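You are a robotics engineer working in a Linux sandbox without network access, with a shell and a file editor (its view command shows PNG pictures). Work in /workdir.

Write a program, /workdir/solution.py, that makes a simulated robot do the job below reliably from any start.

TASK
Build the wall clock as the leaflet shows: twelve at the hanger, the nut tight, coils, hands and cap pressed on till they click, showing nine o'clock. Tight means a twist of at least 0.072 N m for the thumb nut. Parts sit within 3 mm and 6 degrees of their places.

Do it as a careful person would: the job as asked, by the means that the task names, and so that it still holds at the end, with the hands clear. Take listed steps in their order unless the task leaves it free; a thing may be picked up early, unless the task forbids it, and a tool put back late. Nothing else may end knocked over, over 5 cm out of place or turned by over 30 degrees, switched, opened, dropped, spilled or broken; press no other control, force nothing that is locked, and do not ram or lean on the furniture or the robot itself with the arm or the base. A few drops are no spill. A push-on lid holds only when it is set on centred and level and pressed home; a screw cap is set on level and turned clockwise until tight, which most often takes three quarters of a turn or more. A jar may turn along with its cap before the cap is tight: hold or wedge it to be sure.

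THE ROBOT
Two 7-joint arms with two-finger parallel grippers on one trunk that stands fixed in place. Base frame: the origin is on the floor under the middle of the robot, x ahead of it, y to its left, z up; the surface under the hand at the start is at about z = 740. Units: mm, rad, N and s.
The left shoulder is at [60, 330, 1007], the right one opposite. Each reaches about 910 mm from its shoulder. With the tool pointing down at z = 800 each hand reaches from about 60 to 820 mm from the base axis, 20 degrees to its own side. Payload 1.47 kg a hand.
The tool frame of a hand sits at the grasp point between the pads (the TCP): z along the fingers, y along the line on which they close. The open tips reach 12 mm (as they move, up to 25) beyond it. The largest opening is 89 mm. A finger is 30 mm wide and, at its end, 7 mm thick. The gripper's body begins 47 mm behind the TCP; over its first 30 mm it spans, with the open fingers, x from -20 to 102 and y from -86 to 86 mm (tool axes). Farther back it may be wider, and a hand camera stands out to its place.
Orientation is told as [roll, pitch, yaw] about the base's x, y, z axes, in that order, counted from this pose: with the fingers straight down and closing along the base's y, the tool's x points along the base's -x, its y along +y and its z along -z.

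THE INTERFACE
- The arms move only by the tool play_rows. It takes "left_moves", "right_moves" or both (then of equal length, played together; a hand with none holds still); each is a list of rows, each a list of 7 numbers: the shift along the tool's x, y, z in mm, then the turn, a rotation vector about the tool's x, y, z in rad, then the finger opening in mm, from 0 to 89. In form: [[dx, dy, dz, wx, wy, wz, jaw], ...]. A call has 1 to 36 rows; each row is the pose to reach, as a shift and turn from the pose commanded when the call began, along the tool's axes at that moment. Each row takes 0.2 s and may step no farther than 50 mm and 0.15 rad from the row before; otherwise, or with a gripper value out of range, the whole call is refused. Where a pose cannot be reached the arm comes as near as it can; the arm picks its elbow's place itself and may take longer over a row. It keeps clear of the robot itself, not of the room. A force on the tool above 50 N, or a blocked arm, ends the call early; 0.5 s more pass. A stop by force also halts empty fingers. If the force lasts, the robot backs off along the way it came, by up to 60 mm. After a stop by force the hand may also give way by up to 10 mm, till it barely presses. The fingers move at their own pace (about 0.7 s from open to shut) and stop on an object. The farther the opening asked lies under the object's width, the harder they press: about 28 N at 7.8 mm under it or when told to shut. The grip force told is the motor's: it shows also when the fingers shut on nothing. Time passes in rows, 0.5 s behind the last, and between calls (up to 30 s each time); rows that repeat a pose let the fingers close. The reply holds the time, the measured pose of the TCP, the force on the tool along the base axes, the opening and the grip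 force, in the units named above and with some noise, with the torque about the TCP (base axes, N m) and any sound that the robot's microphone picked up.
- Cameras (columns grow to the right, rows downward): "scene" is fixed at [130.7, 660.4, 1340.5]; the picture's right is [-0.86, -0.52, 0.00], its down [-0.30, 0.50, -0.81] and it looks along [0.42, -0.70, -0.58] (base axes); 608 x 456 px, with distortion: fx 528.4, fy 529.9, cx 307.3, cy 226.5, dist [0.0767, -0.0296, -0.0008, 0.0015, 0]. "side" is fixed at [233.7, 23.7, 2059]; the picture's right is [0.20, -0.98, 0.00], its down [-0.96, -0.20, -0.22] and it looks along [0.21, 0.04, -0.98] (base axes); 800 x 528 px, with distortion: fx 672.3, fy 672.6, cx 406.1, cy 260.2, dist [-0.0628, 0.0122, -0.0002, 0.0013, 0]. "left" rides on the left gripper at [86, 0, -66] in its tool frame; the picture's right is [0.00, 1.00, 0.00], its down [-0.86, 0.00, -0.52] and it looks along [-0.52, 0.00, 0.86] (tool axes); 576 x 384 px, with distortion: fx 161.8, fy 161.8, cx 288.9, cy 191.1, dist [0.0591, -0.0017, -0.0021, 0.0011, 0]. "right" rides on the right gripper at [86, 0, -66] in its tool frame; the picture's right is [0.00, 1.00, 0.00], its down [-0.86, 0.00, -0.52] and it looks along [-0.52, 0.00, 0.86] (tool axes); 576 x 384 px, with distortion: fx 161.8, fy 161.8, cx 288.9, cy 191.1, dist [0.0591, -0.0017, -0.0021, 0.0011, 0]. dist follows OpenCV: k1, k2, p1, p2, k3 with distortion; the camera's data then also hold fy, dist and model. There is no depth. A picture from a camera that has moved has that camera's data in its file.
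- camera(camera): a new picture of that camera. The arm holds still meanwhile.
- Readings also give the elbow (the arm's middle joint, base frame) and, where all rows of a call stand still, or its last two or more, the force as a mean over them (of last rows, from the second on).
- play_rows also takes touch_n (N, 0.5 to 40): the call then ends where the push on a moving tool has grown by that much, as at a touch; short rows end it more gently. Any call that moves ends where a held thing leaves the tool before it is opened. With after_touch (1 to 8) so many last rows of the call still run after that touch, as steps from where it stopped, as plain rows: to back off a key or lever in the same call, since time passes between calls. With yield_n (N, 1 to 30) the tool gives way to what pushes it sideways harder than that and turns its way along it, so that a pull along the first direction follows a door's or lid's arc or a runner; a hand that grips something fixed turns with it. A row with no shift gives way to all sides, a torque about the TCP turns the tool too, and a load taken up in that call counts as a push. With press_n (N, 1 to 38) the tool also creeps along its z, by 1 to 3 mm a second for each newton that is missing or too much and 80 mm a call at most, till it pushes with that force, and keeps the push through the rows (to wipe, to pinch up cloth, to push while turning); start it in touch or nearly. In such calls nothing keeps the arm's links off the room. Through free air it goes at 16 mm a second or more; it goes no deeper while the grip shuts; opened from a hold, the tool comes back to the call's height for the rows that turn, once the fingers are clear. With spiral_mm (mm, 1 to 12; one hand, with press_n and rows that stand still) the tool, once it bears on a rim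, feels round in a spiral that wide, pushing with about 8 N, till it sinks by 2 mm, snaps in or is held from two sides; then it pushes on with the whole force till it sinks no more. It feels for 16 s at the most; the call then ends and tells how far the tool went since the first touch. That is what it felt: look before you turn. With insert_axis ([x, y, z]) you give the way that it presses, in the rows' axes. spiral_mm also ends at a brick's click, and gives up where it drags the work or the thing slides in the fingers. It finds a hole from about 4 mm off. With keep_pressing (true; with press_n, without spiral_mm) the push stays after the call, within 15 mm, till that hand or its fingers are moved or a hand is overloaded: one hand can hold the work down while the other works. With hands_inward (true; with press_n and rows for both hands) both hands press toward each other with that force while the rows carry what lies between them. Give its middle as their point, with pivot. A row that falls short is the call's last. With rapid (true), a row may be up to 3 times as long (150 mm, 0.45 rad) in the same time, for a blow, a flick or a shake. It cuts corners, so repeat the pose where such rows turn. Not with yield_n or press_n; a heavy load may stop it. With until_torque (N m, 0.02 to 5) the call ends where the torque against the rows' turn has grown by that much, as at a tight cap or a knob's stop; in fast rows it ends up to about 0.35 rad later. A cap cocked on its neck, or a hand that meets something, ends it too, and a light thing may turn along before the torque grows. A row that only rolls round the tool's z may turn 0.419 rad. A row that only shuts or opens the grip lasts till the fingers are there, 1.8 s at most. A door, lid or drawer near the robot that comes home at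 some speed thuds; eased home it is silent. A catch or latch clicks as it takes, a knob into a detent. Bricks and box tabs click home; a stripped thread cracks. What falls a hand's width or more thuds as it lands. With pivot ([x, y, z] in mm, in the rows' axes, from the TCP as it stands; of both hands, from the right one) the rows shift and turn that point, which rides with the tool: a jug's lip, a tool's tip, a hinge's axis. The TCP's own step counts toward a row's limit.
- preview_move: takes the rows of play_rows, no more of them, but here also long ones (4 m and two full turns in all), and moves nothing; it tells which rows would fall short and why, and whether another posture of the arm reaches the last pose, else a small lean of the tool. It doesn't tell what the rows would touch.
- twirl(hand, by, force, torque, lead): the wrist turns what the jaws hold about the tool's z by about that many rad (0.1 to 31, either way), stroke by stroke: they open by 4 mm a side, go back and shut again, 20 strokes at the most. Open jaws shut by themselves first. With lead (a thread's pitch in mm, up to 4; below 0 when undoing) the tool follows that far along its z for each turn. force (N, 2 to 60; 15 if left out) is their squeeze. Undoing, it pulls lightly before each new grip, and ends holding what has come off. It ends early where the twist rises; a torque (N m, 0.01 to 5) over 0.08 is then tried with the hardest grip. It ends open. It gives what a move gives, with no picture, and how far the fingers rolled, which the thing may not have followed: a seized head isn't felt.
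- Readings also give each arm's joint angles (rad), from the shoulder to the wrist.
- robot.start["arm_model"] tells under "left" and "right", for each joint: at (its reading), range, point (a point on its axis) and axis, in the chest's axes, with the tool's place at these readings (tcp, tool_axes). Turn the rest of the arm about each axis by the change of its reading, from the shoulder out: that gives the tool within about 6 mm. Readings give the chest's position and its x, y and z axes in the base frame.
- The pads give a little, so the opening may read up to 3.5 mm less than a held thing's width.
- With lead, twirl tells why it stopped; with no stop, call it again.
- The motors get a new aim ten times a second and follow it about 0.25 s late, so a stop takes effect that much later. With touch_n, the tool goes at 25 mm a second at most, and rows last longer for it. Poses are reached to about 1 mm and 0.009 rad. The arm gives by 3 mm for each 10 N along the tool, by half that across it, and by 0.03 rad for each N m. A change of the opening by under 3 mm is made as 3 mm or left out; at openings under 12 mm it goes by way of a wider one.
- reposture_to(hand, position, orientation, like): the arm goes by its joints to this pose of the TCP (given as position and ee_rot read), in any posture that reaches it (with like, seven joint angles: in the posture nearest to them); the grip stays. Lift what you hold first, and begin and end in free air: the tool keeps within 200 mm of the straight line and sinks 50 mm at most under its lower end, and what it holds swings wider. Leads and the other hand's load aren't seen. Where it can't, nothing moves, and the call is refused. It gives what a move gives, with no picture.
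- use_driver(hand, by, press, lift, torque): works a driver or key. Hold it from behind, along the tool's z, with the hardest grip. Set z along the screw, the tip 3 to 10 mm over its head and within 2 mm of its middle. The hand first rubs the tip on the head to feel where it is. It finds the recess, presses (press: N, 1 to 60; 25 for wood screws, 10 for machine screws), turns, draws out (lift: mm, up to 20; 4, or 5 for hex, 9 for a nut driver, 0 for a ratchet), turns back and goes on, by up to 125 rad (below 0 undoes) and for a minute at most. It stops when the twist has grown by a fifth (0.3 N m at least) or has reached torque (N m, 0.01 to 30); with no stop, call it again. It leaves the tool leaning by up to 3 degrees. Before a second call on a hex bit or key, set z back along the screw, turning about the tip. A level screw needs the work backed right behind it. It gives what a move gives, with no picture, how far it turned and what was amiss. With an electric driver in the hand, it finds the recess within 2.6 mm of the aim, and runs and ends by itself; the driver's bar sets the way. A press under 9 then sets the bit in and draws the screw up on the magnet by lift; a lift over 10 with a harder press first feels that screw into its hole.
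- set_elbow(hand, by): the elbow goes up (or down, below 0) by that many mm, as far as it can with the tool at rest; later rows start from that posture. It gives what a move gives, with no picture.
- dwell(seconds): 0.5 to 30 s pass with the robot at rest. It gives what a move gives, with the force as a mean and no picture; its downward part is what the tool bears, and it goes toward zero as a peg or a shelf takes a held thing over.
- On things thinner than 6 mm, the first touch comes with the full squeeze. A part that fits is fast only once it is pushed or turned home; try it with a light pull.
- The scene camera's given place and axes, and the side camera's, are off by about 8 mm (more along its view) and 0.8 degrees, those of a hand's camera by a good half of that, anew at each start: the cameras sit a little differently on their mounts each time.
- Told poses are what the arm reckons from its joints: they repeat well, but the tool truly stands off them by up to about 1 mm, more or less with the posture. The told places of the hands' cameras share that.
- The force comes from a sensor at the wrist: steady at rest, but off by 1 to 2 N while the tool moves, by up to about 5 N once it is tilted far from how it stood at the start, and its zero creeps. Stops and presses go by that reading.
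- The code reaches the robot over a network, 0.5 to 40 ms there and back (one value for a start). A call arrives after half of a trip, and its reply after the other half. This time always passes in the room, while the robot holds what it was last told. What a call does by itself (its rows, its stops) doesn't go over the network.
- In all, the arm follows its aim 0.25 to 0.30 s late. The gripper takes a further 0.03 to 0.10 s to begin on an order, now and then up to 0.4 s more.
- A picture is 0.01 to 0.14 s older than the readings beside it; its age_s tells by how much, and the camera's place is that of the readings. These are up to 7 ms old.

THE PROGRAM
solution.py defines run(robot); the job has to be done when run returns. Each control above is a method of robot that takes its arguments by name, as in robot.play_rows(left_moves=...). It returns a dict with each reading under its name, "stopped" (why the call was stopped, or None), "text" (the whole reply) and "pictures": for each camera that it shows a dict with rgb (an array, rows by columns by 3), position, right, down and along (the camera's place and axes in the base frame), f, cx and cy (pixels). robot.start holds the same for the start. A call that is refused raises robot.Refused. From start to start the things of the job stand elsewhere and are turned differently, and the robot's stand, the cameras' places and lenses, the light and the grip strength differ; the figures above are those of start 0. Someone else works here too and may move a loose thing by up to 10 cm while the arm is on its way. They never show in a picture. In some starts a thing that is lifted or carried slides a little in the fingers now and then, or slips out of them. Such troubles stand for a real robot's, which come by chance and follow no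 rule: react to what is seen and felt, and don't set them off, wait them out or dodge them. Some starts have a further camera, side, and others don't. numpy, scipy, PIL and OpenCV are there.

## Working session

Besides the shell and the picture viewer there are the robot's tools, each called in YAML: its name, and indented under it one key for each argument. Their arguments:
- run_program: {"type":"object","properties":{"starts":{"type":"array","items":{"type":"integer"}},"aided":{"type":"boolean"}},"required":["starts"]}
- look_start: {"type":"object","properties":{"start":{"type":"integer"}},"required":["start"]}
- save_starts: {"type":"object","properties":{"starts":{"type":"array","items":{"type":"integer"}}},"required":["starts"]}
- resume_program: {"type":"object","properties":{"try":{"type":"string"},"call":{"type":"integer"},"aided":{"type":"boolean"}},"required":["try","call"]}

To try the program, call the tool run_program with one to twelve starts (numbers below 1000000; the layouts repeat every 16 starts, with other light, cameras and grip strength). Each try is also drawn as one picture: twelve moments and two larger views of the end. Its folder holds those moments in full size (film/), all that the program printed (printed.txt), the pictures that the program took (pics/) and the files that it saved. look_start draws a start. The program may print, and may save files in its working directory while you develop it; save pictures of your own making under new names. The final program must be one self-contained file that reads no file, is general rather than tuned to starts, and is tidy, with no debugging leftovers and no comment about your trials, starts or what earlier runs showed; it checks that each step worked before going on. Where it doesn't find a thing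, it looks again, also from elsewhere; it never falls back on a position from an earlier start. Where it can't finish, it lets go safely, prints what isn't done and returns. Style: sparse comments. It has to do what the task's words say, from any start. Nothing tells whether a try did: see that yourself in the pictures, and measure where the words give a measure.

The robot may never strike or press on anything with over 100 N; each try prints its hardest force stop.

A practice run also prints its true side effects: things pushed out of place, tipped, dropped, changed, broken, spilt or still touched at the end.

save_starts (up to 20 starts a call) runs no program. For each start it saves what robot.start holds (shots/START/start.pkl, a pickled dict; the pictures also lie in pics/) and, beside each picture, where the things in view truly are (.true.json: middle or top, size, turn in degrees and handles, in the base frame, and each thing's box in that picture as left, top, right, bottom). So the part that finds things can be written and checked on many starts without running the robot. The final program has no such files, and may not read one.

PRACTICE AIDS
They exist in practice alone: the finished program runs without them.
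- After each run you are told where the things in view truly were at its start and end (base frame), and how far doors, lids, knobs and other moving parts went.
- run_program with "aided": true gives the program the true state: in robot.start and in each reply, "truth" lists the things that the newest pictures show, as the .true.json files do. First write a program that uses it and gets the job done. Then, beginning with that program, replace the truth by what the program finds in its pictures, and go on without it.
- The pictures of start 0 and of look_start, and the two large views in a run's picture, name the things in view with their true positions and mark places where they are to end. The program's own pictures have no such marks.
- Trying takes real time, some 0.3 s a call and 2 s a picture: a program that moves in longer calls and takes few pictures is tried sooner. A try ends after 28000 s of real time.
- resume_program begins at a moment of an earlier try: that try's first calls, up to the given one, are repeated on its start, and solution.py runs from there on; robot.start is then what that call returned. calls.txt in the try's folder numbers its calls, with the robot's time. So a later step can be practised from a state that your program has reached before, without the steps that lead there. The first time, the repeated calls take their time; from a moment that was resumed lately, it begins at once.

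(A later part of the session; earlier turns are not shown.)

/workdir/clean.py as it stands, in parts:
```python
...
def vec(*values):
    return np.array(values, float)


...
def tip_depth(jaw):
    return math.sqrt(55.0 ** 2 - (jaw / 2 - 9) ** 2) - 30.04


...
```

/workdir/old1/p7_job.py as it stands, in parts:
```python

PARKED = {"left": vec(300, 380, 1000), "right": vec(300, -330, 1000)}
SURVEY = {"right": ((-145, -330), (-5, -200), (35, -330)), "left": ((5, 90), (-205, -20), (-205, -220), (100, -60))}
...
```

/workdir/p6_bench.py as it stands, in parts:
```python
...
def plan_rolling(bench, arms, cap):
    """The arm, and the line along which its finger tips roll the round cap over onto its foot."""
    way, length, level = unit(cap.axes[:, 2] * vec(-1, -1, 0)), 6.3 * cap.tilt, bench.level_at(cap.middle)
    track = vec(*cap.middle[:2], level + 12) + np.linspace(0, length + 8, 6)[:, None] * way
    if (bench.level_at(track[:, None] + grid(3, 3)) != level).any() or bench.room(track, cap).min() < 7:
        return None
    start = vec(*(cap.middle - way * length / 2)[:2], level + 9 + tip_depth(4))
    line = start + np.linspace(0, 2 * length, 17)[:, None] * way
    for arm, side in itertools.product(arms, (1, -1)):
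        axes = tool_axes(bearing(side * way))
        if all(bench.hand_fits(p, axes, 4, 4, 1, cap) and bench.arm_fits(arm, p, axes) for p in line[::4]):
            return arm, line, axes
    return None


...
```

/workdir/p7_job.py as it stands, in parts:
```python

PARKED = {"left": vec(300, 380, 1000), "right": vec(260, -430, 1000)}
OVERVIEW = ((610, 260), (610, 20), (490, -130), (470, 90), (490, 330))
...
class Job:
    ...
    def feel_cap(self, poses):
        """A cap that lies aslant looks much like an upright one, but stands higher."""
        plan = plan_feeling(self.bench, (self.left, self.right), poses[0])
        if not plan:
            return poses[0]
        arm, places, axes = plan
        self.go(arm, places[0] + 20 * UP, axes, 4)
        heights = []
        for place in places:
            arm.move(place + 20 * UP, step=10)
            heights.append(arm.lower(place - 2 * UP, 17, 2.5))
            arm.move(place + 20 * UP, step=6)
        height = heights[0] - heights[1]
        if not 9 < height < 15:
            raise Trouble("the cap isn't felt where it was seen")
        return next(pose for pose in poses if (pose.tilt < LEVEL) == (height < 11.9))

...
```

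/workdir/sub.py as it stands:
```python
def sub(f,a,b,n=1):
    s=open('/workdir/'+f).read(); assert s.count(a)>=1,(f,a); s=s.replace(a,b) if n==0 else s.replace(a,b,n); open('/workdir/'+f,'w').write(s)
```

```bash
cd /workdir && cat p1_base.py && cat mk.sh dev2.py devlog.py ev.sh lg.sh
```

```text
import contextlib
import itertools
import math
from functools import cached_property, lru_cache

import cv2
import numpy as np
from scipy import ndimage
from scipy.optimize import least_squares
from scipy.spatial.transform import Rotation

DOWN = np.diag([-1.0, 1.0, -1.0])
UP = np.array([0.0, 0.0, 1.0])
LENS_PLACE = np.array([86.3, 0.0, -66.5])
LENS_AXES = np.array([[0, -0.856, -0.517], [1, 0, 0], [0, -0.517, 0.856]])
rad = math.radians


def vec(*values):
    return np.array(values, float)


def unit(v):
    return v / np.linalg.norm(v, axis=-1, keepdims=True)


def wrap(angle, period=2 * math.pi):
    return (angle + period / 2) % period - period / 2


def apart(a, b):
    """The distance between points as seen from above."""
    return np.linalg.norm((a - b)[..., :2], axis=-1)


def heading(angle):
    return vec(math.cos(angle), math.sin(angle), 0)


def bearing(v):
    return math.atan2(v[1], v[0])


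def spin(rotvec):
    return cv2.Rodrigues(np.asarray(rotvec, float))[0]


def spin_of(matrix):
    return Rotation.from_matrix(matrix).as_rotvec()


def leaning(towards, tilt, yaw=0.0):
    return spin(heading(towards + math.pi / 2) * tilt) @ spin(UP * yaw)


def tool_axes(azimuth, tilt=0.0):
    """Fingers down with the camera toward azimuth; a positive tilt raises the camera."""
    return spin(UP * (azimuth + math.pi)) @ spin([0, tilt, 0]) @ DOWN


def tip_depth(jaw):
    return math.sqrt(55.0 ** 2 - (jaw / 2 - 9) ** 2) - 30.04


def straight(start, goal, step=40.0):
    shift, turn = goal[0] - start[0], spin_of(goal[1] @ start[1].T)
    count = max(1, math.ceil(np.linalg.norm(shift) / step), math.ceil(np.linalg.norm(turn) / 0.14))
    return [(start[0] + shift * k / count, spin(turn * k / count) @ start[1]) for k in range(1, count + 1)]


class Chain:
    def __init__(self, start, side):
        model = start["arm_model"][side]
        chest, origin = np.array(start["chest axes"]).T, np.array(start["chest position"])
        self.at, self.range = np.array(model["at"]), np.array(model["range"])
        self.points = np.array(model["point"] + [model["tcp"]]) @ chest.T + origin
        self.axes = unit(np.array(model["axis"]) @ chest.T)
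        self.tool = Rotation.from_matrix(chest @ np.array(model["tool_axes"]).T).as_matrix()

    def forward(self, q):
        turned, points, axes = np.eye(3), [self.points[0]], []
        for i in range(7):
            axes.append(turned @ self.axes[i])
            turned = turned @ spin(self.axes[i] * (q[i] - self.at[i]))
            points.append(points[-1] + turned @ (self.points[i + 1] - self.points[i]))
        return np.array(points), np.array(axes), turned @ self.tool

    def solve(self, p, axes, q):
        q = np.array(q, float)
        for _ in range(40):
            points, joint_axes, tool = self.forward(q)
            error = np.r_[(p - points[7]) / 300, spin_of(axes @ tool.T), -q[2]]
            if np.abs(error).max() < 5e-4:
                return q
            jac = np.vstack([np.cross(joint_axes, points[7] - points[:7]).T / 300, joint_axes.T, np.eye(7)[2]])
            step = np.linalg.solve(jac.T @ jac + 1e-4 * np.eye(7), jac.T @ error)
            q += step * min(1, 0.4 / np.abs(step).max())
        return None

    def posture(self, p, axes):
        """Joint angles with the elbow straight up, or None where the pose is out of easy reach."""
        azimuth = bearing(p - 247 * axes[:, 2] - self.points[0])
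        q = vec(azimuth * self.axes[0][2], 0.4, 0, 1.7, 0, 1.0, 0)
        _, joint_axes, tool = self.forward(q)
        q[6] = spin_of(axes @ tool.T) @ joint_axes[6]
        q = self.solve(p, axes, q)
        if q is None:
            return None
        q = wrap(q)
        inside = (q > self.range[:, 0] + 0.1) & (q < self.range[:, 1] - 0.1)
        return q if inside.all() and q[3] > 0.62 else None


#!/bin/sh
cd /workdir
cat p1_base.py p2_shapes.py p3_view.py p4_arm.py p5_find.py p6_bench.py p6_read.py p7_job.py > clean.py
if [ "$1" = final ]; then cp clean.py solution.py; else cat clean.py $1 dev2.py devlog.py > solution.py; fi
python3 -m py_compile solution.py


import time as _time, traceback as _tb, functools as _ft
np.set_printoptions(precision=2, suppress=True, linewidth=200)
_G = {}
_KIND = {'coil': 'hour coil', 'nut': 'thumb nut', 'cap': 'pearl cap', 'hour': 'hour hand', 'minute': 'minute hand', 'movement': 'clock movement', 'dial': 'pink clock face', 'face': 'pink clock face', 'case': 'clock case', 'board': 'green work board'}
_CTR = {'coil': (0, 0, 8.2), 'nut': (0, 0, 4), 'cap': (0, 0, 5.7), 'hour': (12.5, 0, 3.5), 'minute': (20, 0, 3.5), 'movement': (-8, 0, 24.3), 'dial': (0, 0, 6.4), 'face': (0, 0, 6.4), 'case': (13, 0, 17), 'board': (0, 0, 5)}
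_YAW = {'hour': 180, 'minute': 90, 'movement': 90, 'dial': 90, 'face': 90}
def _say(*a):
    r = _G['r']; print('  #%d t%.0f' % (r.n, r.last.get('t', 0)), *a, flush=True); print('   >>>', *a, file=r.log, flush=True)
def _desc(b):
    if b is None: return 'None'
    s = '%s p%s yaw %.1f tilt %.0f sc %.2f' % (b.kind, b.p.round(1), math.degrees(b.yaw), math.degrees(b.tilt), b.score)
    ts = [t for t in _G['r'].truth.values() if t['name'] == _KIND.get(b.kind)]
    if ts:
        c = b.world(vec(*_CTR[b.kind])); t = min(ts, key=lambda t: np.linalg.norm(c - t['centre']))
        s += ' | err %s T%d' % ((c - t['centre']).round(1), t['tilt'])
        if b.kind in _YAW: s += ' dyaw %.1f' % wrap(math.degrees(b.yaw) - t['yaw'] - _YAW[b.kind], 360)
    return s
def _spy(owner, name, show, tag=True):
    f = owner[name] if isinstance(owner, dict) else getattr(owner, name)
    @_ft.wraps(f)
    def g(*a, **k):
        r = _G['r']; old = r.tag; t0 = _time.process_time()
        if tag: r.tag = (name, next((x if isinstance(x, str) else x.kind for x in a if isinstance(x, (str, Body))), ''), r.n)
        try: out = f(*a, **k)
        finally: r.tag = old
        if show:
            text = show(out, *a, **k)
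            if text: _say(name, text, '[%.1fs]' % (_time.process_time() - t0))
        return out
    if isinstance(owner, dict): owner[name] = g
    else: setattr(owner, name, g)
def _grasp(g): return 'None' if not g else 'az %.0f lean %.0f x_up %.2f pt %s jaw %.0f' % (math.degrees(bearing(g.axes[:, 0])), math.degrees(math.acos(-g.axes[2, 2] * .99999)), g.axes[2, 0], g.held.world(grip_of(g.body)[1]).round(1), g.jaw)
def _state(j):
    _pickle.dump(dict(bench=_flat(j.bench), mounts={a.side: a.mount for a in (j.left, j.right)}), open('s%03d.pkl' % _G['r'].n, 'wb'))
def _flat(b):
    f = lambda x: None if x is None else (x.kind, x.p, x.axes, [f(s) for s in x.solids if isinstance(s, Body)])
    return dict(board=f(b.board), case=f(b.case), face=f(b.face), movement=f(b.movement), face_on=b.face_on, movement_in=b.movement_in, spots=[(s.p, 0, s.unlike) for s in b.spots])
_g = globals()
_spy(Job, 'overview', lambda o, j, *a: _state(j) or ' / '.join(_desc(b) for b in (j.bench.board, j.bench.case, j.bench.face, j.bench.movement)))
_spy(Job, 'prepare', lambda o, j: 'mounts %s %s' % (j.left.mount * [1, 1, 1, 100, 100, 100], j.right.mount * [1, 1, 1, 100, 100, 100]))
_spy(Job, 'survey', lambda o, j, **k: _state(j) or ' '.join('%s(%d,%d,%d|%.1f)' % (min(s.unlike, key=s.unlike.get), *s.p, min(s.unlike.values())) for s in j.bench.spots))
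_spy(Job, 'sight_face', lambda o, j, **k: _state(j) or _desc(j.bench.face))
_spy(Job, 'confirm', lambda o, j, b, l: '%s %.2f' % (b.kind, b.score), False)
_spy(Job, 'sight_case', lambda o, j: _state(j) or _desc(j.bench.case))
_spy(Job, 'sight_post', lambda o, j, *a: _state(j) or '%s clock %s' % (_desc(o[0]), _desc(j.bench.face)))
_spy(Job, 'examine', lambda o, j, k, p: _state(j) or '%s at %s -> %s' % (k, p.round(), _desc(o)))
_spy(_g, 'locate', lambda o, *a: _desc(o[0]), False)
_spy(Job, 'feel_cap', lambda o, j, ps: '%s <- tilt %.0f' % (_desc(o), math.degrees(ps[0].tilt)))
_spy(_g, 'on_post', lambda o, k, s, *a: '%s off %s' % (_desc(o), o and (o.p - s).round(1)), False)
_spy(_g, 'plan_fitting', lambda o, *a: _grasp(o), False)
_spy(_g, 'plan_ferry', lambda o, *a: '%s %s' % (o[0] and o[0].side, _grasp(o[1])), False)
_spy(_g, 'plan_laying', lambda o, b, a, s: 'None' if o is None else '%s z_axis %s -> %s' % (o[0].round(1), o[1][:, 2], _desc(a.held.riding(*o))), False)
_spy(_g, 'held_as_seen', lambda o, b, v: 'expected %s seen %s' % (b.p.round(1), _desc(o)), False)
_spy(Job, 'seize', lambda o, j, a, *r: '%s width %.1f' % (a.side, a.width))
_spy(Job, 'hover', lambda o, j, *a: _state(j) or '%s' % o.round(1))
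_spy(Job, 'ease_in', lambda o, j, p, *a: 'off %s' % (j.left.p - p).round(1))
_spy(Job, 'push_home', lambda o, j, g: 'fastened %s' % j.left.fastened)
_spy(Job, 'screw_down', lambda o, j, g: 'fastened %s' % j.left.fastened)
_spy(Job, 'turn_in_place', lambda o, j, *a: 'done')
_spy(Job, 'roll', lambda o, j, c, a, l, x: '%s %s -> %s stopped %s' % (a.side, l[0].round(1), l[-1].round(1), a.stopped))
_spy(Job, 'recover', lambda o, j: 'done')
_spy(Job, 'fit_movement', lambda o, j: '%s %s' % (o, _desc(j.bench.movement)), False)
_spy(Arm, 'press', lambda o, a, f: '%s fastened %s foot %s F %s' % (f, a.fastened, a.held and a.carried.p.round(1), a.force), False)
_spy(Arm, 'lower', lambda o, a, p, *r, **k: (a.held or a.width < 6) and 'short %.2f foot %s F %s' % (o, a.held and a.carried.p.round(1), a.force), False)
_fit0 = fit
def fit(body, views, *a, **k):
    p0 = body.p.copy(); out = _fit0(body, views, *a, **k)
    if len(views) == 1: _say('  fit1', out.kind, 'shift', (out.p - p0).round(1), 'tool', (views[0].tool.T @ (out.p - p0)).round(1), 'sc %.2f' % out.score)
    return out
_run0 = run
def run(robot):
    _G['r'] = robot
    import builtins, sys
    keep = open('out.txt', 'w')
    def tee(*a, file=None, flush=False):
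        builtins.print(*a, file=file or keep, flush=True)
        if file is None and not str(a[0]).startswith('  #'): builtins.print('#%d' % robot.n, *a)
    _g['print'] = tee
    try: _run0(robot)
    except Exception: print(_tb.format_exc())
    _say('END')
_init0 = Job.__init__
def _init(s, r): _init0(s, r); _G['job'] = s
Job.__init__ = _init
_has0 = held_as_seen
def held_as_seen(body, view):
    b = _G['job'].bench; ref = b.face if b.face_on else b.case
    chk = _fit0(ref.copy(), [view], (3, 2, 1.2, 0.8), SHIFTS[:2], [body])
    _say('  refcheck', ref.kind, (chk.p - ref.p).round(1), '%.2f' % chk.score)
    return _has0(body, view)


import pickle as _pickle
_ARM_MODEL = {'left': {'at': [0.47176, -0.10681, 0.03508, 2.03174, 0.00401, 1.21632, -2.63597], 'range': [[-3.05433, 3.05433], [-2.02458, 2.05949], [-3.05433, 3.05433], [-0.05236, 3.15905], [-3.05433, 3.05433], [-1.65806, 3.10669], [-3.05433, 3.05433]], 'point': [[60.0, 330.0, 0.0], [60.0, 330.0, 0.0], [32.2, 344.2, 291.3], [77.8, 318.8, 296.9], [382.3, 150.0, 250.8], [382.3, 150.0, 250.8], [448.8, 113.2, 153.8]], 'axis': [[0.0, 0.0, -1.0], [0.4545, 0.8908, 0.0], [0.0949, -0.0484, -0.9943], [0.4853, 0.8743, 0.0037], [-0.8207, 0.454, 0.3469], [0.4841, 0.875, 0.0], [-0.0002, 0.0001, 1.0]], 'slides': [False, False, False, False, False, False, False], 'tcp': [448.8, 113.2, 4.0], 'tool_axes': [[-1.0, -0.0003, -0.0002], [-0.0003, 1.0, -0.0001], [0.0002, -0.0001, -1.0]]}, 'right': {'at': [1.71636, -0.81629, -1.17286, 2.0272, -0.73775, 1.52193, -2.4014], 'range': [[-3.05433, 3.05433], [-2.02458, 2.05949], [-3.05433, 3.05433], [-0.05236, 3.15905], [-3.05433, 3.05433], [-1.65806, 3.10669], [-3.05433, 3.05433]], 'point': [[60.0, -330.0, 0.0], [60.0, -330.0, 0.0], [91.0, -541.2, 200.7], [136.8, -520.4, 215.5], [426.7, -326.3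, 256.2], [426.7, -326.3, 256.2], [482.8, -275.1, 159.2]], 'axis': [[0.0, 0.0, 1.0], [-0.9894, -0.1451, 0.0], [0.1057, -0.7209, 0.685], [-0.475, 0.5686, 0.6716], [0.7376, 0.6735, -0.0485], [-0.6743, 0.7385, -0.0002], [0.0003, 0.0001, -1.0]], 'slides': [False, False, False, False, False, False, False], 'tcp': [482.9, -275.1, 9.4], 'tool_axes': [[-1.0, 0.0001, -0.0003], [0.0001, 1.0, 0.0001], [0.0003, 0.0001, -1.0]]}}
class _Log:
    def __init__(s, robot):
        s._r = robot; s.start = dict(robot.start); s.start.setdefault('arm_model', _ARM_MODEL); s.Refused = robot.Refused; s.n = 0; s.tag = None; s.last = robot.start; s.k = 0; s.log = open('log.txt', 'w'); s.truth = {}
    def __getattr__(s, name):
        f = getattr(s._r, name)
        def call(**kw):
            r = f(**kw); s.n += 1
            if r.get('truth'):
                names = {t['name'] for t in r['truth']}
                s.truth = {k: t for k, t in s.truth.items() if t['name'] not in names}
                s.truth.update({(t['name'], tuple(t['centre'])): t for t in r['truth']})
            if name == 'camera':
                s.k += 1
                _pickle.dump(dict(s.last, pictures=r['pictures'], truth=r.get('truth'), tag=s.tag), open('c%03d.pkl' % s.n, 'wb'))
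                print(s.n, 'camera', kw['camera'], s.tag, file=s.log); return r
            if 'left_position' in r: s.last = r
            short = ' '.join('%s=%s' % (k.replace('_moves', ''), np.round(v, 2).tolist() if isinstance(v, (list, float)) and 'moves' not in k else v if 'moves' not in k else (len(v), [round(x, 2) for x in v[-1]])) for k, v in kw.items() if k != 'like')
            std = ('t:', 'left_', 'right_', 'chest', 'left joints', 'right joints')
            extra = [l for l in r['text'].split('\n') if not l.split(':')[0].endswith(('position', 'rot', 'force', 'torque', 'width', 'angles', 'elbow', 'axes', 'z of', 'truth')) and not l.startswith('t:')]
            side = 'right' if ('right_moves' in kw or 'right' in (kw.get('hand'), kw.get('camera'))) else 'left'
            print(s.n, name, short, '->', r.get('t'), *[r.get(side + k) for k in ('_position', '_ee_rot', '_force', '_ft_torque', '_gripper_width', '_gripper_force')], extra, file=s.log, flush=True)
            return r
        return call
_run = run
def run(robot):
    _run(_Log(robot))
#!/bin/sh
# ev.sh RUN lo hi [pattern] [width]
awk -v lo=$2 -v hi=$3 '{if ($1 ~ /^#[0-9]+$/) n=substr($1,2)+0; if (n>=lo && n<=hi) print}' /workdir/runs/$1/out.txt | grep -E "${4:-.}" | sed -E 's/ \[[0-9.]+s\]$//; s/^ +//; s/ t[0-9]+ / /; s/\[ +/[/g; s/ +/ /g' | cut -c1-${5:-170}
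#!/bin/sh
# lg.sh RUN lo hi : raw log between calls
awk -v lo=$2 -v hi=$3 '{if ($1 ~ /^[0-9]+$/) n=$1; if (n>=lo && n<=hi) print}' /workdir/runs/$1/log.txt | sed 's/; the commanded pose now lies on the row.s line, as far along as the tool got//; s/the force on the tool changed by as much as was asked/TOUCH/; s/play_rows //' | cut -c1-${4:-230}
```

```bash
cd /workdir && python3 - <<'E'
from sub import sub
sub('p7_job.py','"right": vec(260, -430, 1000)','"right": vec(300, -330, 1000)')
sub('p7_job.py','if not 9 < height < 15:','if not 8.5 < height < 15:')
sub('p7_job.py','(height < 11.9)','(height < 11.25)')
sub('p6_bench.py','level + 9 + tip_depth(4))\n    line','level + 9.6 + tip_depth(4))\n    line')
E
./mk.sh && echo ok
```

```text
ok
```

run_program:
  starts: [8,9,10,11,12,13]
  aided: true

```text
start 8: the program ran to its end; ended at 1341 s after 515 calls; force stops 0; side effects: none; picture: runs/023_start8/film.png
truly, at the start (base frame, mm): clock movement middle [733.0, 7.0, 776.0], turned 12.0 degrees; pink clock face middle [643.0, 335.0, 768.0], turned -140.0 degrees; hour coil middle [514.0, 9.0, 760.0], turned -94.0 degrees; hour coil middle [548.0, -71.0, 760.0], turned 31.0 degrees; hour coil middle [593.0, 15.0, 760.0], turned -90.0 degrees; hour coil middle [593.0, -45.0, 760.0], turned -90.0 degrees; thumb nut middle [593.0, -105.0, 756.0], turned -90.0 degrees; hour hand middle [631.0, -29.0, 755.0], turned 94.0 degrees; minute hand middle [738.0, -104.0, 755.0], turned -60.0 degrees; pearl cap middle [599.0, -179.0, 746.0], turned -72.0 degrees; clock case middle [621.0, 140.0, 769.0], turned -90.0 degrees; green work board middle [643.0, 140.0, 757.0], turned -90.0 degrees
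truly, at the end (base frame, mm): clock movement middle [597.0, 141.0, 785.0], turned -91.0 degrees; pink clock face middle [605.0, 141.0, 782.0], turned -90.0 degrees; hour coil middle [666.0, 140.0, 788.0], turned -67.0 degrees; hour coil middle [606.0, 80.0, 788.0], turned -20.0 degrees; hour coil middle [606.0, 200.0, 788.0], turned 23.0 degrees; hour coil middle [546.0, 140.0, 788.0], turned 90.0 degrees; thumb nut middle [605.0, 141.0, 784.0], turned -77.0 degrees; hour hand middle [606.0, 153.0, 793.0], turned -92.0 degrees; minute hand middle [625.0, 141.0, 801.0], turned -91.0 degrees; pearl cap middle [605.0, 141.0, 810.0], turned -125.0 degrees
#514 The clock is built.

start 9: the program ran to its end; ended at 1401 s after 551 calls; force stops 0; side effects: none; picture: runs/023_start9/film.png
truly, at the start (base frame, mm): clock movement middle [680.0, -79.0, 776.0], turned 113.0 degrees; pink clock face middle [593.0, 285.0, 768.0], turned -140.0 degrees; hour coil middle [436.0, -15.0, 748.0], turned -81.0 degrees; hour coil middle [390.0, -83.0, 748.0], turned -65.0 degrees; hour coil middle [506.0, -17.0, 760.0], turned -4.0 degrees; hour coil middle [543.0, -95.0, 760.0], turned -90.0 degrees; thumb nut middle [523.0, -160.0, 756.0], turned 123.0 degrees; hour hand middle [610.0, -72.0, 755.0], turned -98.0 degrees; minute hand middle [633.0, -153.0, 755.0], turned -84.0 degrees; pearl cap middle [331.0, -87.0, 746.0], turned -83.0 degrees; clock case middle [571.0, 90.0, 769.0], turned -90.0 degrees; green work board middle [593.0, 90.0, 757.0], turned -90.0 degrees
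truly, at the end (base frame, mm): clock movement middle [549.0, 91.0, 785.0], turned -90.0 degrees; pink clock face middle [556.0, 91.0, 782.0], turned -90.0 degrees; hour coil middle [557.0, 151.0, 788.0], turned 23.0 degrees; hour coil middle [497.0, 91.0, 788.0], turned 158.0 degrees; hour coil middle [557.0, 31.0, 788.0], turned -67.0 degrees; hour coil middle [617.0, 91.0, 788.0], turned -45.0 degrees; thumb nut middle [557.0, 91.0, 784.0], turned 127.0 degrees; hour hand middle [557.0, 104.0, 793.0], turned -92.0 degrees; minute hand middle [577.0, 91.0, 801.0], turned -89.0 degrees; pearl cap middle [557.0, 91.0, 810.0], turned -54.0 degrees
#36 Once more, as the face isn't where it was seen
#404 Once more, as the fingers can't get at the hour hand
#548 The clock is built.

start 10: the program ran to its end; ended at 1216 s after 465 calls; force stops 0; side effects: none; picture: runs/023_start10/film.png
truly, at the start (base frame, mm): clock movement middle [763.0, 160.0, 776.0], turned 24.0 degrees; pink clock face middle [643.0, 335.0, 768.0], turned -140.0 degrees; hour coil middle [483.0, -9.0, 748.0], turned 17.0 degrees; hour coil middle [520.0, -52.0, 760.0], turned 154.0 degrees; hour coil middle [593.0, 15.0, 760.0], turned -90.0 degrees; hour coil middle [564.0, -40.0, 760.0], turned 110.0 degrees; thumb nut middle [548.0, -137.0, 756.0], turned -118.0 degrees; hour hand middle [656.0, -41.0, 755.0], turned -41.0 degrees; minute hand middle [686.0, -126.0, 755.0], turned -96.0 degrees; pearl cap middle [356.0, -45.0, 746.0], turned -52.0 degrees; clock case middle [621.0, 140.0, 769.0], turned -90.0 degrees; green work board middle [643.0, 140.0, 757.0], turned -90.0 degrees
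truly, at the end (base frame, mm): clock movement middle [598.0, 142.0, 785.0], turned -91.0 degrees; pink clock face middle [606.0, 141.0, 782.0], turned -90.0 degrees; hour coil middle [547.0, 141.0, 788.0], turned -133.0 degrees; hour coil middle [667.0, 141.0, 788.0], turned -158.0 degrees; hour coil middle [607.0, 201.0, 788.0], turned 23.0 degrees; hour coil middle [607.0, 81.0, 788.0], turned 54.0 degrees; thumb nut middle [606.0, 142.0, 784.0], turned -105.0 degrees; hour hand middle [606.0, 154.0, 793.0], turned -88.0 degrees; minute hand middle [626.0, 142.0, 801.0], turned -89.0 degrees; pearl cap middle [606.0, 142.0, 810.0], turned -22.0 degrees
#464 The clock is built.

start 11: the program ran to its end; ended at 1716 s after 663 calls; force stops 1, the hardest at 50 N; side effects: none; picture: runs/023_start11/film.png
truly, at the start (base frame, mm): clock movement middle [754.0, -119.0, 776.0], turned 29.0 degrees; pink clock face middle [643.0, 235.0, 768.0], turned -140.0 degrees; hour coil middle [473.0, -2.0, 748.0], turned -100.0 degrees; hour coil middle [541.0, -106.0, 760.0], turned -50.0 degrees; hour coil middle [593.0, -85.0, 760.0], turned -90.0 degrees; hour coil middle [593.0, -145.0, 760.0], turned -90.0 degrees; thumb nut middle [561.0, -216.0, 756.0], turned 151.0 degrees; hour hand middle [655.0, -127.0, 755.0], turned 68.0 degrees; minute hand middle [617.0, -190.0, 755.0], turned 110.0 degrees; pearl cap middle [470.0, -195.0, 746.0], turned 88.0 degrees; clock case middle [621.0, 40.0, 769.0], turned -90.0 degrees; green work board middle [643.0, 40.0, 757.0], turned -90.0 degrees
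truly, at the end (base frame, mm): clock movement middle [600.0, 42.0, 785.0], turned -90.0 degrees; pink clock face middle [607.0, 41.0, 782.0], turned -90.0 degrees; hour coil middle [607.0, -19.0, 788.0], turned -159.0 degrees; hour coil middle [608.0, 101.0, 788.0], turned 82.0 degrees; hour coil middle [547.0, 41.0, 788.0], turned 158.0 degrees; hour coil middle [667.0, 41.0, 788.0], turned -45.0 degrees; thumb nut middle [608.0, 42.0, 784.0], turned 76.0 degrees; hour hand middle [607.0, 54.0, 793.0], turned -88.0 degrees; minute hand middle [628.0, 42.0, 801.0], turned -91.0 degrees; pearl cap middle [608.0, 42.0, 810.0], turned -100.0 degrees
#283 Once more, as the coil has slid in the fingers
#485 Once more, as the hour hand slipped in the fingers
#548 Once more, as the minute hand slipped in the fingers
#662 The clock is built.

start 12: the program ran to its end; ended at 7553 s after 2992 calls; force stops 0; side effects: none; picture: runs/023_start12/film.png
truly, at the start (base frame, mm): clock movement middle [775.0, 119.0, 776.0], turned -2.0 degrees; pink clock face middle [643.0, 285.0, 768.0], turned -140.0 degrees; hour coil middle [509.0, -17.0, 760.0], turned -67.0 degrees; hour coil middle [504.0, -93.0, 760.0], turned -172.0 degrees; hour coil middle [574.0, -15.0, 760.0], turned -100.0 degrees; hour coil middle [593.0, -95.0, 760.0], turned -90.0 degrees; thumb nut middle [576.0, -183.0, 756.0], turned -27.0 degrees; hour hand middle [638.0, -103.0, 755.0], turned 77.0 degrees; minute hand middle [752.0, -169.0, 755.0], turned -6.0 degrees; pearl cap middle [554.0, -148.0, 758.0], turned 115.0 degrees; clock case middle [621.0, 90.0, 769.0], turned -90.0 degrees; green work board middle [643.0, 90.0, 757.0], turned -90.0 degrees
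truly, at the end (base frame, mm): clock movement middle [598.0, 91.0, 785.0], turned -91.0 degrees; pink clock face middle [605.0, 90.0, 782.0], turned -90.0 degrees; hour coil middle [666.0, 90.0, 788.0], turned -23.0 degrees; hour coil middle [606.0, 150.0, 788.0], turned -24.0 degrees; hour coil middle [606.0, 30.0, 788.0], turned 150.0 degrees; hour coil middle [546.0, 90.0, 788.0], turned 133.0 degrees; thumb nut middle [606.0, 90.0, 784.0], turned -94.0 degrees; hour hand middle [606.0, 103.0, 793.0], turned -91.0 degrees; minute hand middle [626.0, 90.0, 801.0], turned -91.0 degrees; pearl cap middle [554.0, -148.0, 758.0], turned 125.0 degrees
#529 Once more, as something is in the way of the fingers at the cap
#690 Once more, as something is in the way of the fingers at the cap
#906 Once more, as something is in the way of the fingers at the cap
#1194 Once more, as something is in the way of the fingers at the cap
#1492 Once more, as the cap isn't felt where it was seen
#1647 Once more, as something is in the way of the fingers at the cap
#1849 Once more, as the cap isn't felt where it was seen
#2053 Once more, as the cap isn't felt where it was seen
#2228 Once more, as something is in the way of the fingers at the cap
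#2319 Once more, as the fingers can't get at the cap
#2346 Once more, as the fingers can't get at the cap
#2532 Once more, as something is in the way of the fingers at the cap
#2810 Once more, as the cap isn't felt where it was seen
#2991 Once more, as something is in the way of the fingers at the cap
#2991 Stopped, as it went wrong too often. Not done: cap

start 13: the program ran to its end; ended at 1312 s after 509 calls; force stops 0; side effects: none; picture: runs/023_start13/film.png
truly, at the start (base frame, mm): clock movement middle [719.0, 104.0, 776.0], turned -16.0 degrees; pink clock face middle [593.0, 335.0, 768.0], turned -140.0 degrees; hour coil middle [395.0, 30.0, 748.0], turned 113.0 degrees; hour coil middle [440.0, -67.0, 753.0], turned -89.0 degrees; hour coil middle [543.0, 15.0, 760.0], turned -90.0 degrees; hour coil middle [543.0, -45.0, 760.0], turned -90.0 degrees; thumb nut middle [543.0, -105.0, 756.0], turned -90.0 degrees; hour hand middle [588.0, -7.0, 755.0], turned -135.0 degrees; minute hand middle [663.0, -96.0, 755.0], turned -159.0 degrees; pearl cap middle [476.0, -154.0, 746.0], turned -106.0 degrees; clock case middle [571.0, 140.0, 769.0], turned -90.0 degrees; green work board middle [593.0, 140.0, 757.0], turned -90.0 degrees
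truly, at the end (base frame, mm): clock movement middle [547.0, 140.0, 785.0], turned -90.0 degrees; pink clock face middle [556.0, 140.0, 782.0], turned -89.0 degrees; hour coil middle [556.0, 80.0, 788.0], turned 67.0 degrees; hour coil middle [556.0, 200.0, 788.0], turned 11.0 degrees; hour coil middle [616.0, 140.0, 788.0], turned -69.0 degrees; hour coil middle [496.0, 140.0, 788.0], turned 135.0 degrees; thumb nut middle [555.0, 140.0, 784.0], turned -76.0 degrees; hour hand middle [555.0, 152.0, 793.0], turned -89.0 degrees; minute hand middle [575.0, 140.0, 801.0], turned -90.0 degrees; pearl cap middle [555.0, 140.0, 810.0], turned 142.0 degrees; clock case middle [569.0, 140.0, 769.0], turned -90.0 degrees
#508 The clock is built.
```

```bash
cd /workdir && ./ev.sh 023_start12 0 80 'survey|prepare' 400; ./ev.sh 023_start12 430 920 'survey|examine|locate|feel|Once|plan_' 330 | head -70
```

```text
#50 survey coil(506,-92,752|1.7) coil(511,-21,752|1.3) cap(555,-147,752|0.8) coil(573,-15,752|1.9) nut(576,-181,752|0.8) coil(593,-96,752|1.8) hour(641,-93,752|0.9) cap(722,59,752|2.3) minute(751,-187,752|1.4)
#50 prepare mounts [2.33 -5.24 -2.99 -0.14 -0.08 0.16] [5.69 2.58 3.03 0.33 0.3 -0.68]
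#443 locate minute p[560. -61.4 752. ] yaw -156.9 tilt 0 sc 0.67 | err [0.6 0.8 0.5] T0 dyaw 0.1
#443 examine minute at [547. -68. 752.] -> minute p[560. -61.4 752. ] yaw -156.9 tilt 0 sc 0.67 | err [0.6 0.8 0.5] T0 dyaw 0.1
#443 plan_fitting az -157 lean 0 x_up 0.00 pt [0. 0. 23.9] jaw 24
#478 locate cap p[666.1 -143.5 752. ] yaw -0.8 tilt 0 sc 0.08 | err [112.1 4.5 -0.3] T0
#486 locate cap p[671.6 -134.6 752. ] yaw 8.6 tilt 0 sc 0.07 | err [117.6 13.4 -0.3] T0
#486 examine cap at [677. -116. 752.] -> None
#505 survey cap(505,78,752|1.4) cap(555,-147,752|0.7) cap(560,367,752|1.8) coil(567,93,780|2.5) coil(577,142,780|2.5) coil(605,51,780|2.5) coil(658,61,780|2.5) cap(693,128,752|2.9) cap(723,59,752|2.2) cap(739,-193,740|2.7)
#513 locate cap p[555.3 -151.6 754.7] yaw 5.0 tilt 60 sc 0.55 | err [0.4 1.3 -0.4] T0
#519 locate cap p[554.6 -147.3 752. ] yaw 8.0 tilt 0 sc 0.59 | err [0.6 0.7 -0.3] T0
#526 feel_cap cap p[554.6 -147.3 752. ] yaw 8.0 tilt 0 sc 0.59 | err [0.6 0.7 -0.3] T0 <- tilt 0
#526 examine cap at [556. -148. 752.] -> cap p[554.6 -147.3 752. ] yaw 8.0 tilt 0 sc 0.59 | err [0.6 0.7 -0.3] T0
#526 plan_fitting az -45 lean 0 x_up 0.00 pt [0. 0. 21.5] jaw 25
Once more, as something is in the way of the fingers at the cap
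#544 locate cap p[512.9 91.5 755. ] yaw -47.1 tilt 90 sc 0.14 | err [-45.3 235.6 -3. ] T0
#550 locate cap p[512.2 85. 755.5] yaw -47.1 tilt 90 sc 0.14 | err [-46. 229.2 -2.5] T0
#550 examine cap at [506. 78. 752.] -> None
#565 survey cap(505,79,752|1.7) cap(555,-147,752|0.9) cap(557,367,752|1.9) coil(577,142,780|2.5) coil(604,51,780|2.5) cap(693,128,752|2.8) cap(723,59,752|2.0) cap(740,-193,740|2.3)
#574 examine cap at [558. 367. 752.] -> None
#582 locate cap p[778.6 59.2 752.9] yaw 104.0 tilt 150 sc 0.39 | err [222.3 208.9 -10. ] T0
#588 examine cap at [723. 59. 752.] -> None
#597 locate cap p[771.6 -196.5 754. ] yaw 46.6 tilt 105 sc 0.19 | err [214.4 -44.1 -5.5] T0
#605 locate cap p[756.4 -191.9 746.5] yaw 5.0 tilt 60 sc 0.15 | err [203.3 -48.7 -8.6] T0
#605 examine cap at [741. -193. 740.] -> None
#636 survey cap(507,76,752|1.5) cap(555,-147,752|0.8) coil(576,142,780|2.5) cap(692,126,752|2.8) cap(723,59,752|1.8) cap(738,-193,740|2.7) cap(769,-192,740|2.0)
#645 locate cap p[747.9 -195.1 756. ] yaw 180.0 tilt 120 sc 0.13 | err [189. -47.1 -4.8] T0
#651 locate cap p[738.2 -200.4 751.3] yaw -21.4 tilt 90 sc 0.15 | err [186.3 -47.1 -6.7] T0
#651 examine cap at [770. -192. 740.] -> None
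#660 locate cap p[570.8 155.3 785.4] yaw 22.8 tilt 105 sc 0.23 | err [18.5 298.1 25.9] T0
#666 locate cap p[568.3 143.5 784.9] yaw 0.0 tilt 75 sc 0.23 | err [19.8 291.5 28.4] T0
#666 examine cap at [577. 143. 780.] -> None
#674 locate cap p[554.4 -147.3 752. ] yaw 21.4 tilt 0 sc 0.56 | err [0.4 0.7 -0.3] T0
#680 locate cap p[554.5 -147.1 752. ] yaw 3.6 tilt 0 sc 0.58 | err [0.5 0.9 -0.3] T0
#687 feel_cap cap p[554.5 -147.1 752. ] yaw 3.6 tilt 0 sc 0.58 | err [0.5 0.9 -0.3] T0 <- tilt 0
#687 examine cap at [556. -148. 752.] -> cap p[554.5 -147.1 752. ] yaw 3.6 tilt 0 sc 0.58 | err [0.5 0.9 -0.3] T0
#687 plan_fitting az -45 lean 0 x_up 0.00 pt [0. 0. 21.5] jaw 25
Once more, as something is in the way of the fingers at the cap
#711 locate cap p[555.7 114.3 787.2] yaw 110.5 tilt 105 sc 0.16 | err [-3.5 264. 27.7] T0
#717 locate cap p[554.3 113.2 789. ] yaw 98.2 tilt 135 sc 0.17 | err [-2.9 263.6 27. ] T0
#717 examine cap at [556. 119. 780.] -> None
#732 survey cap(504,78,752|1.4) cap(555,-147,752|0.8) cap(559,367,752|2.0) coil(567,93,780|2.5) coil(577,143,780|2.5) coil(605,51,780|2.5) cap(693,128,752|2.9) cap(723,58,752|2.2) cap(739,-193,740|2.5)
#741 locate cap p[568.3 90.5 785.2] yaw 33.5 tilt 75 sc 0.25 | err [9.1 240.2 28.7] T0
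#749 locate cap p[568.6 94. 787.2] yaw -73.6 tilt 105 sc 0.26 | err [10.1 238.8 27.7] T0
#749 examine cap at [568. 94. 780.] -> None
#761 locate cap p[610.7 51.2 784. ] yaw 110.5 tilt 105 sc 0.28 | err [51.4 200.9 24.5] T0
#767 locate cap p[610.4 50.7 784.3] yaw 110.5 tilt 105 sc 0.26 | err [51.2 200.4 24.8] T0
#767 examine cap at [605. 51. 780.] -> None
#779 locate cap p[696.4 118. 755.2] yaw 13.9 tilt 60 sc 0.21 | err [140. 270.2 0. ] T0
#785 locate cap p[691.5 115. 757.5] yaw -38.6 tilt 90 sc 0.16 | err [141.1 267.4 -0.5] T0
#785 examine cap at [694. 128. 752.] -> None
#818 survey cap(555,-147,752|0.8) coil(607,130,780|2.5) cap(692,126,752|2.9) cap(712,115,752|2.0) cap(724,60,752|1.6) cap(743,-193,740|2.5)
#829 locate cap p[709.9 111.2 752. ] yaw -1.4 tilt 0 sc 0.21 | err [155.9 259.2 -0.3] T0
#835 locate cap p[709.8 111.2 752. ] yaw 8.6 tilt 0 sc 0.17 | err [155.8 259.2 -0.3] T0
#835 examine cap at [712. 116. 752.] -> None
#843 locate cap p[605.3 126.5 787. ] yaw -46.6 tilt 105 sc 0.28 | err [54.6 278.9 27.5] T0
#851 locate cap p[609.5 128.8 784.4] yaw 64.3 tilt 90 sc 0.28 | err [50.4 279.2 26.4] T0
#851 examine cap at [607. 130. 780.] -> None
#863 examine cap at [725. 60. 752.] -> None
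#873 locate cap p[774.2 -190.1 744. ] yaw -38.6 tilt 90 sc 0.31 | err [223.8 -37.6 -14. ] T0
#879 locate cap p[780.3 -187.5 743.6] yaw 81.4 tilt 90 sc 0.20 | err [220.7 -38.6 -14.4] T0
#879 examine cap at [744. -194. 740.] -> None
#890 locate cap p[554.5 -147.3 752. ] yaw -0.5 tilt 0 sc 0.52 | err [0.5 0.7 -0.3] T0
#896 locate cap p[554.5 -147.4 752. ] yaw -4.9 tilt 0 sc 0.53 | err [0.5 0.6 -0.3] T0
#903 feel_cap cap p[554.5 -147.4 752. ] yaw -4.9 tilt 0 sc 0.53 | err [0.5 0.6 -0.3] T0 <- tilt 0
#903 examine cap at [556. -148. 752.] -> cap p[554.5 -147.4 752. ] yaw -4.9 tilt 0 sc 0.53 | err [0.5 0.6 -0.3] T0
#903 plan_fitting az -45 lean 0 x_up 0.00 pt [0. 0. 21.5] jaw 25
Once more, as something is in the way of the fingers at the cap
```

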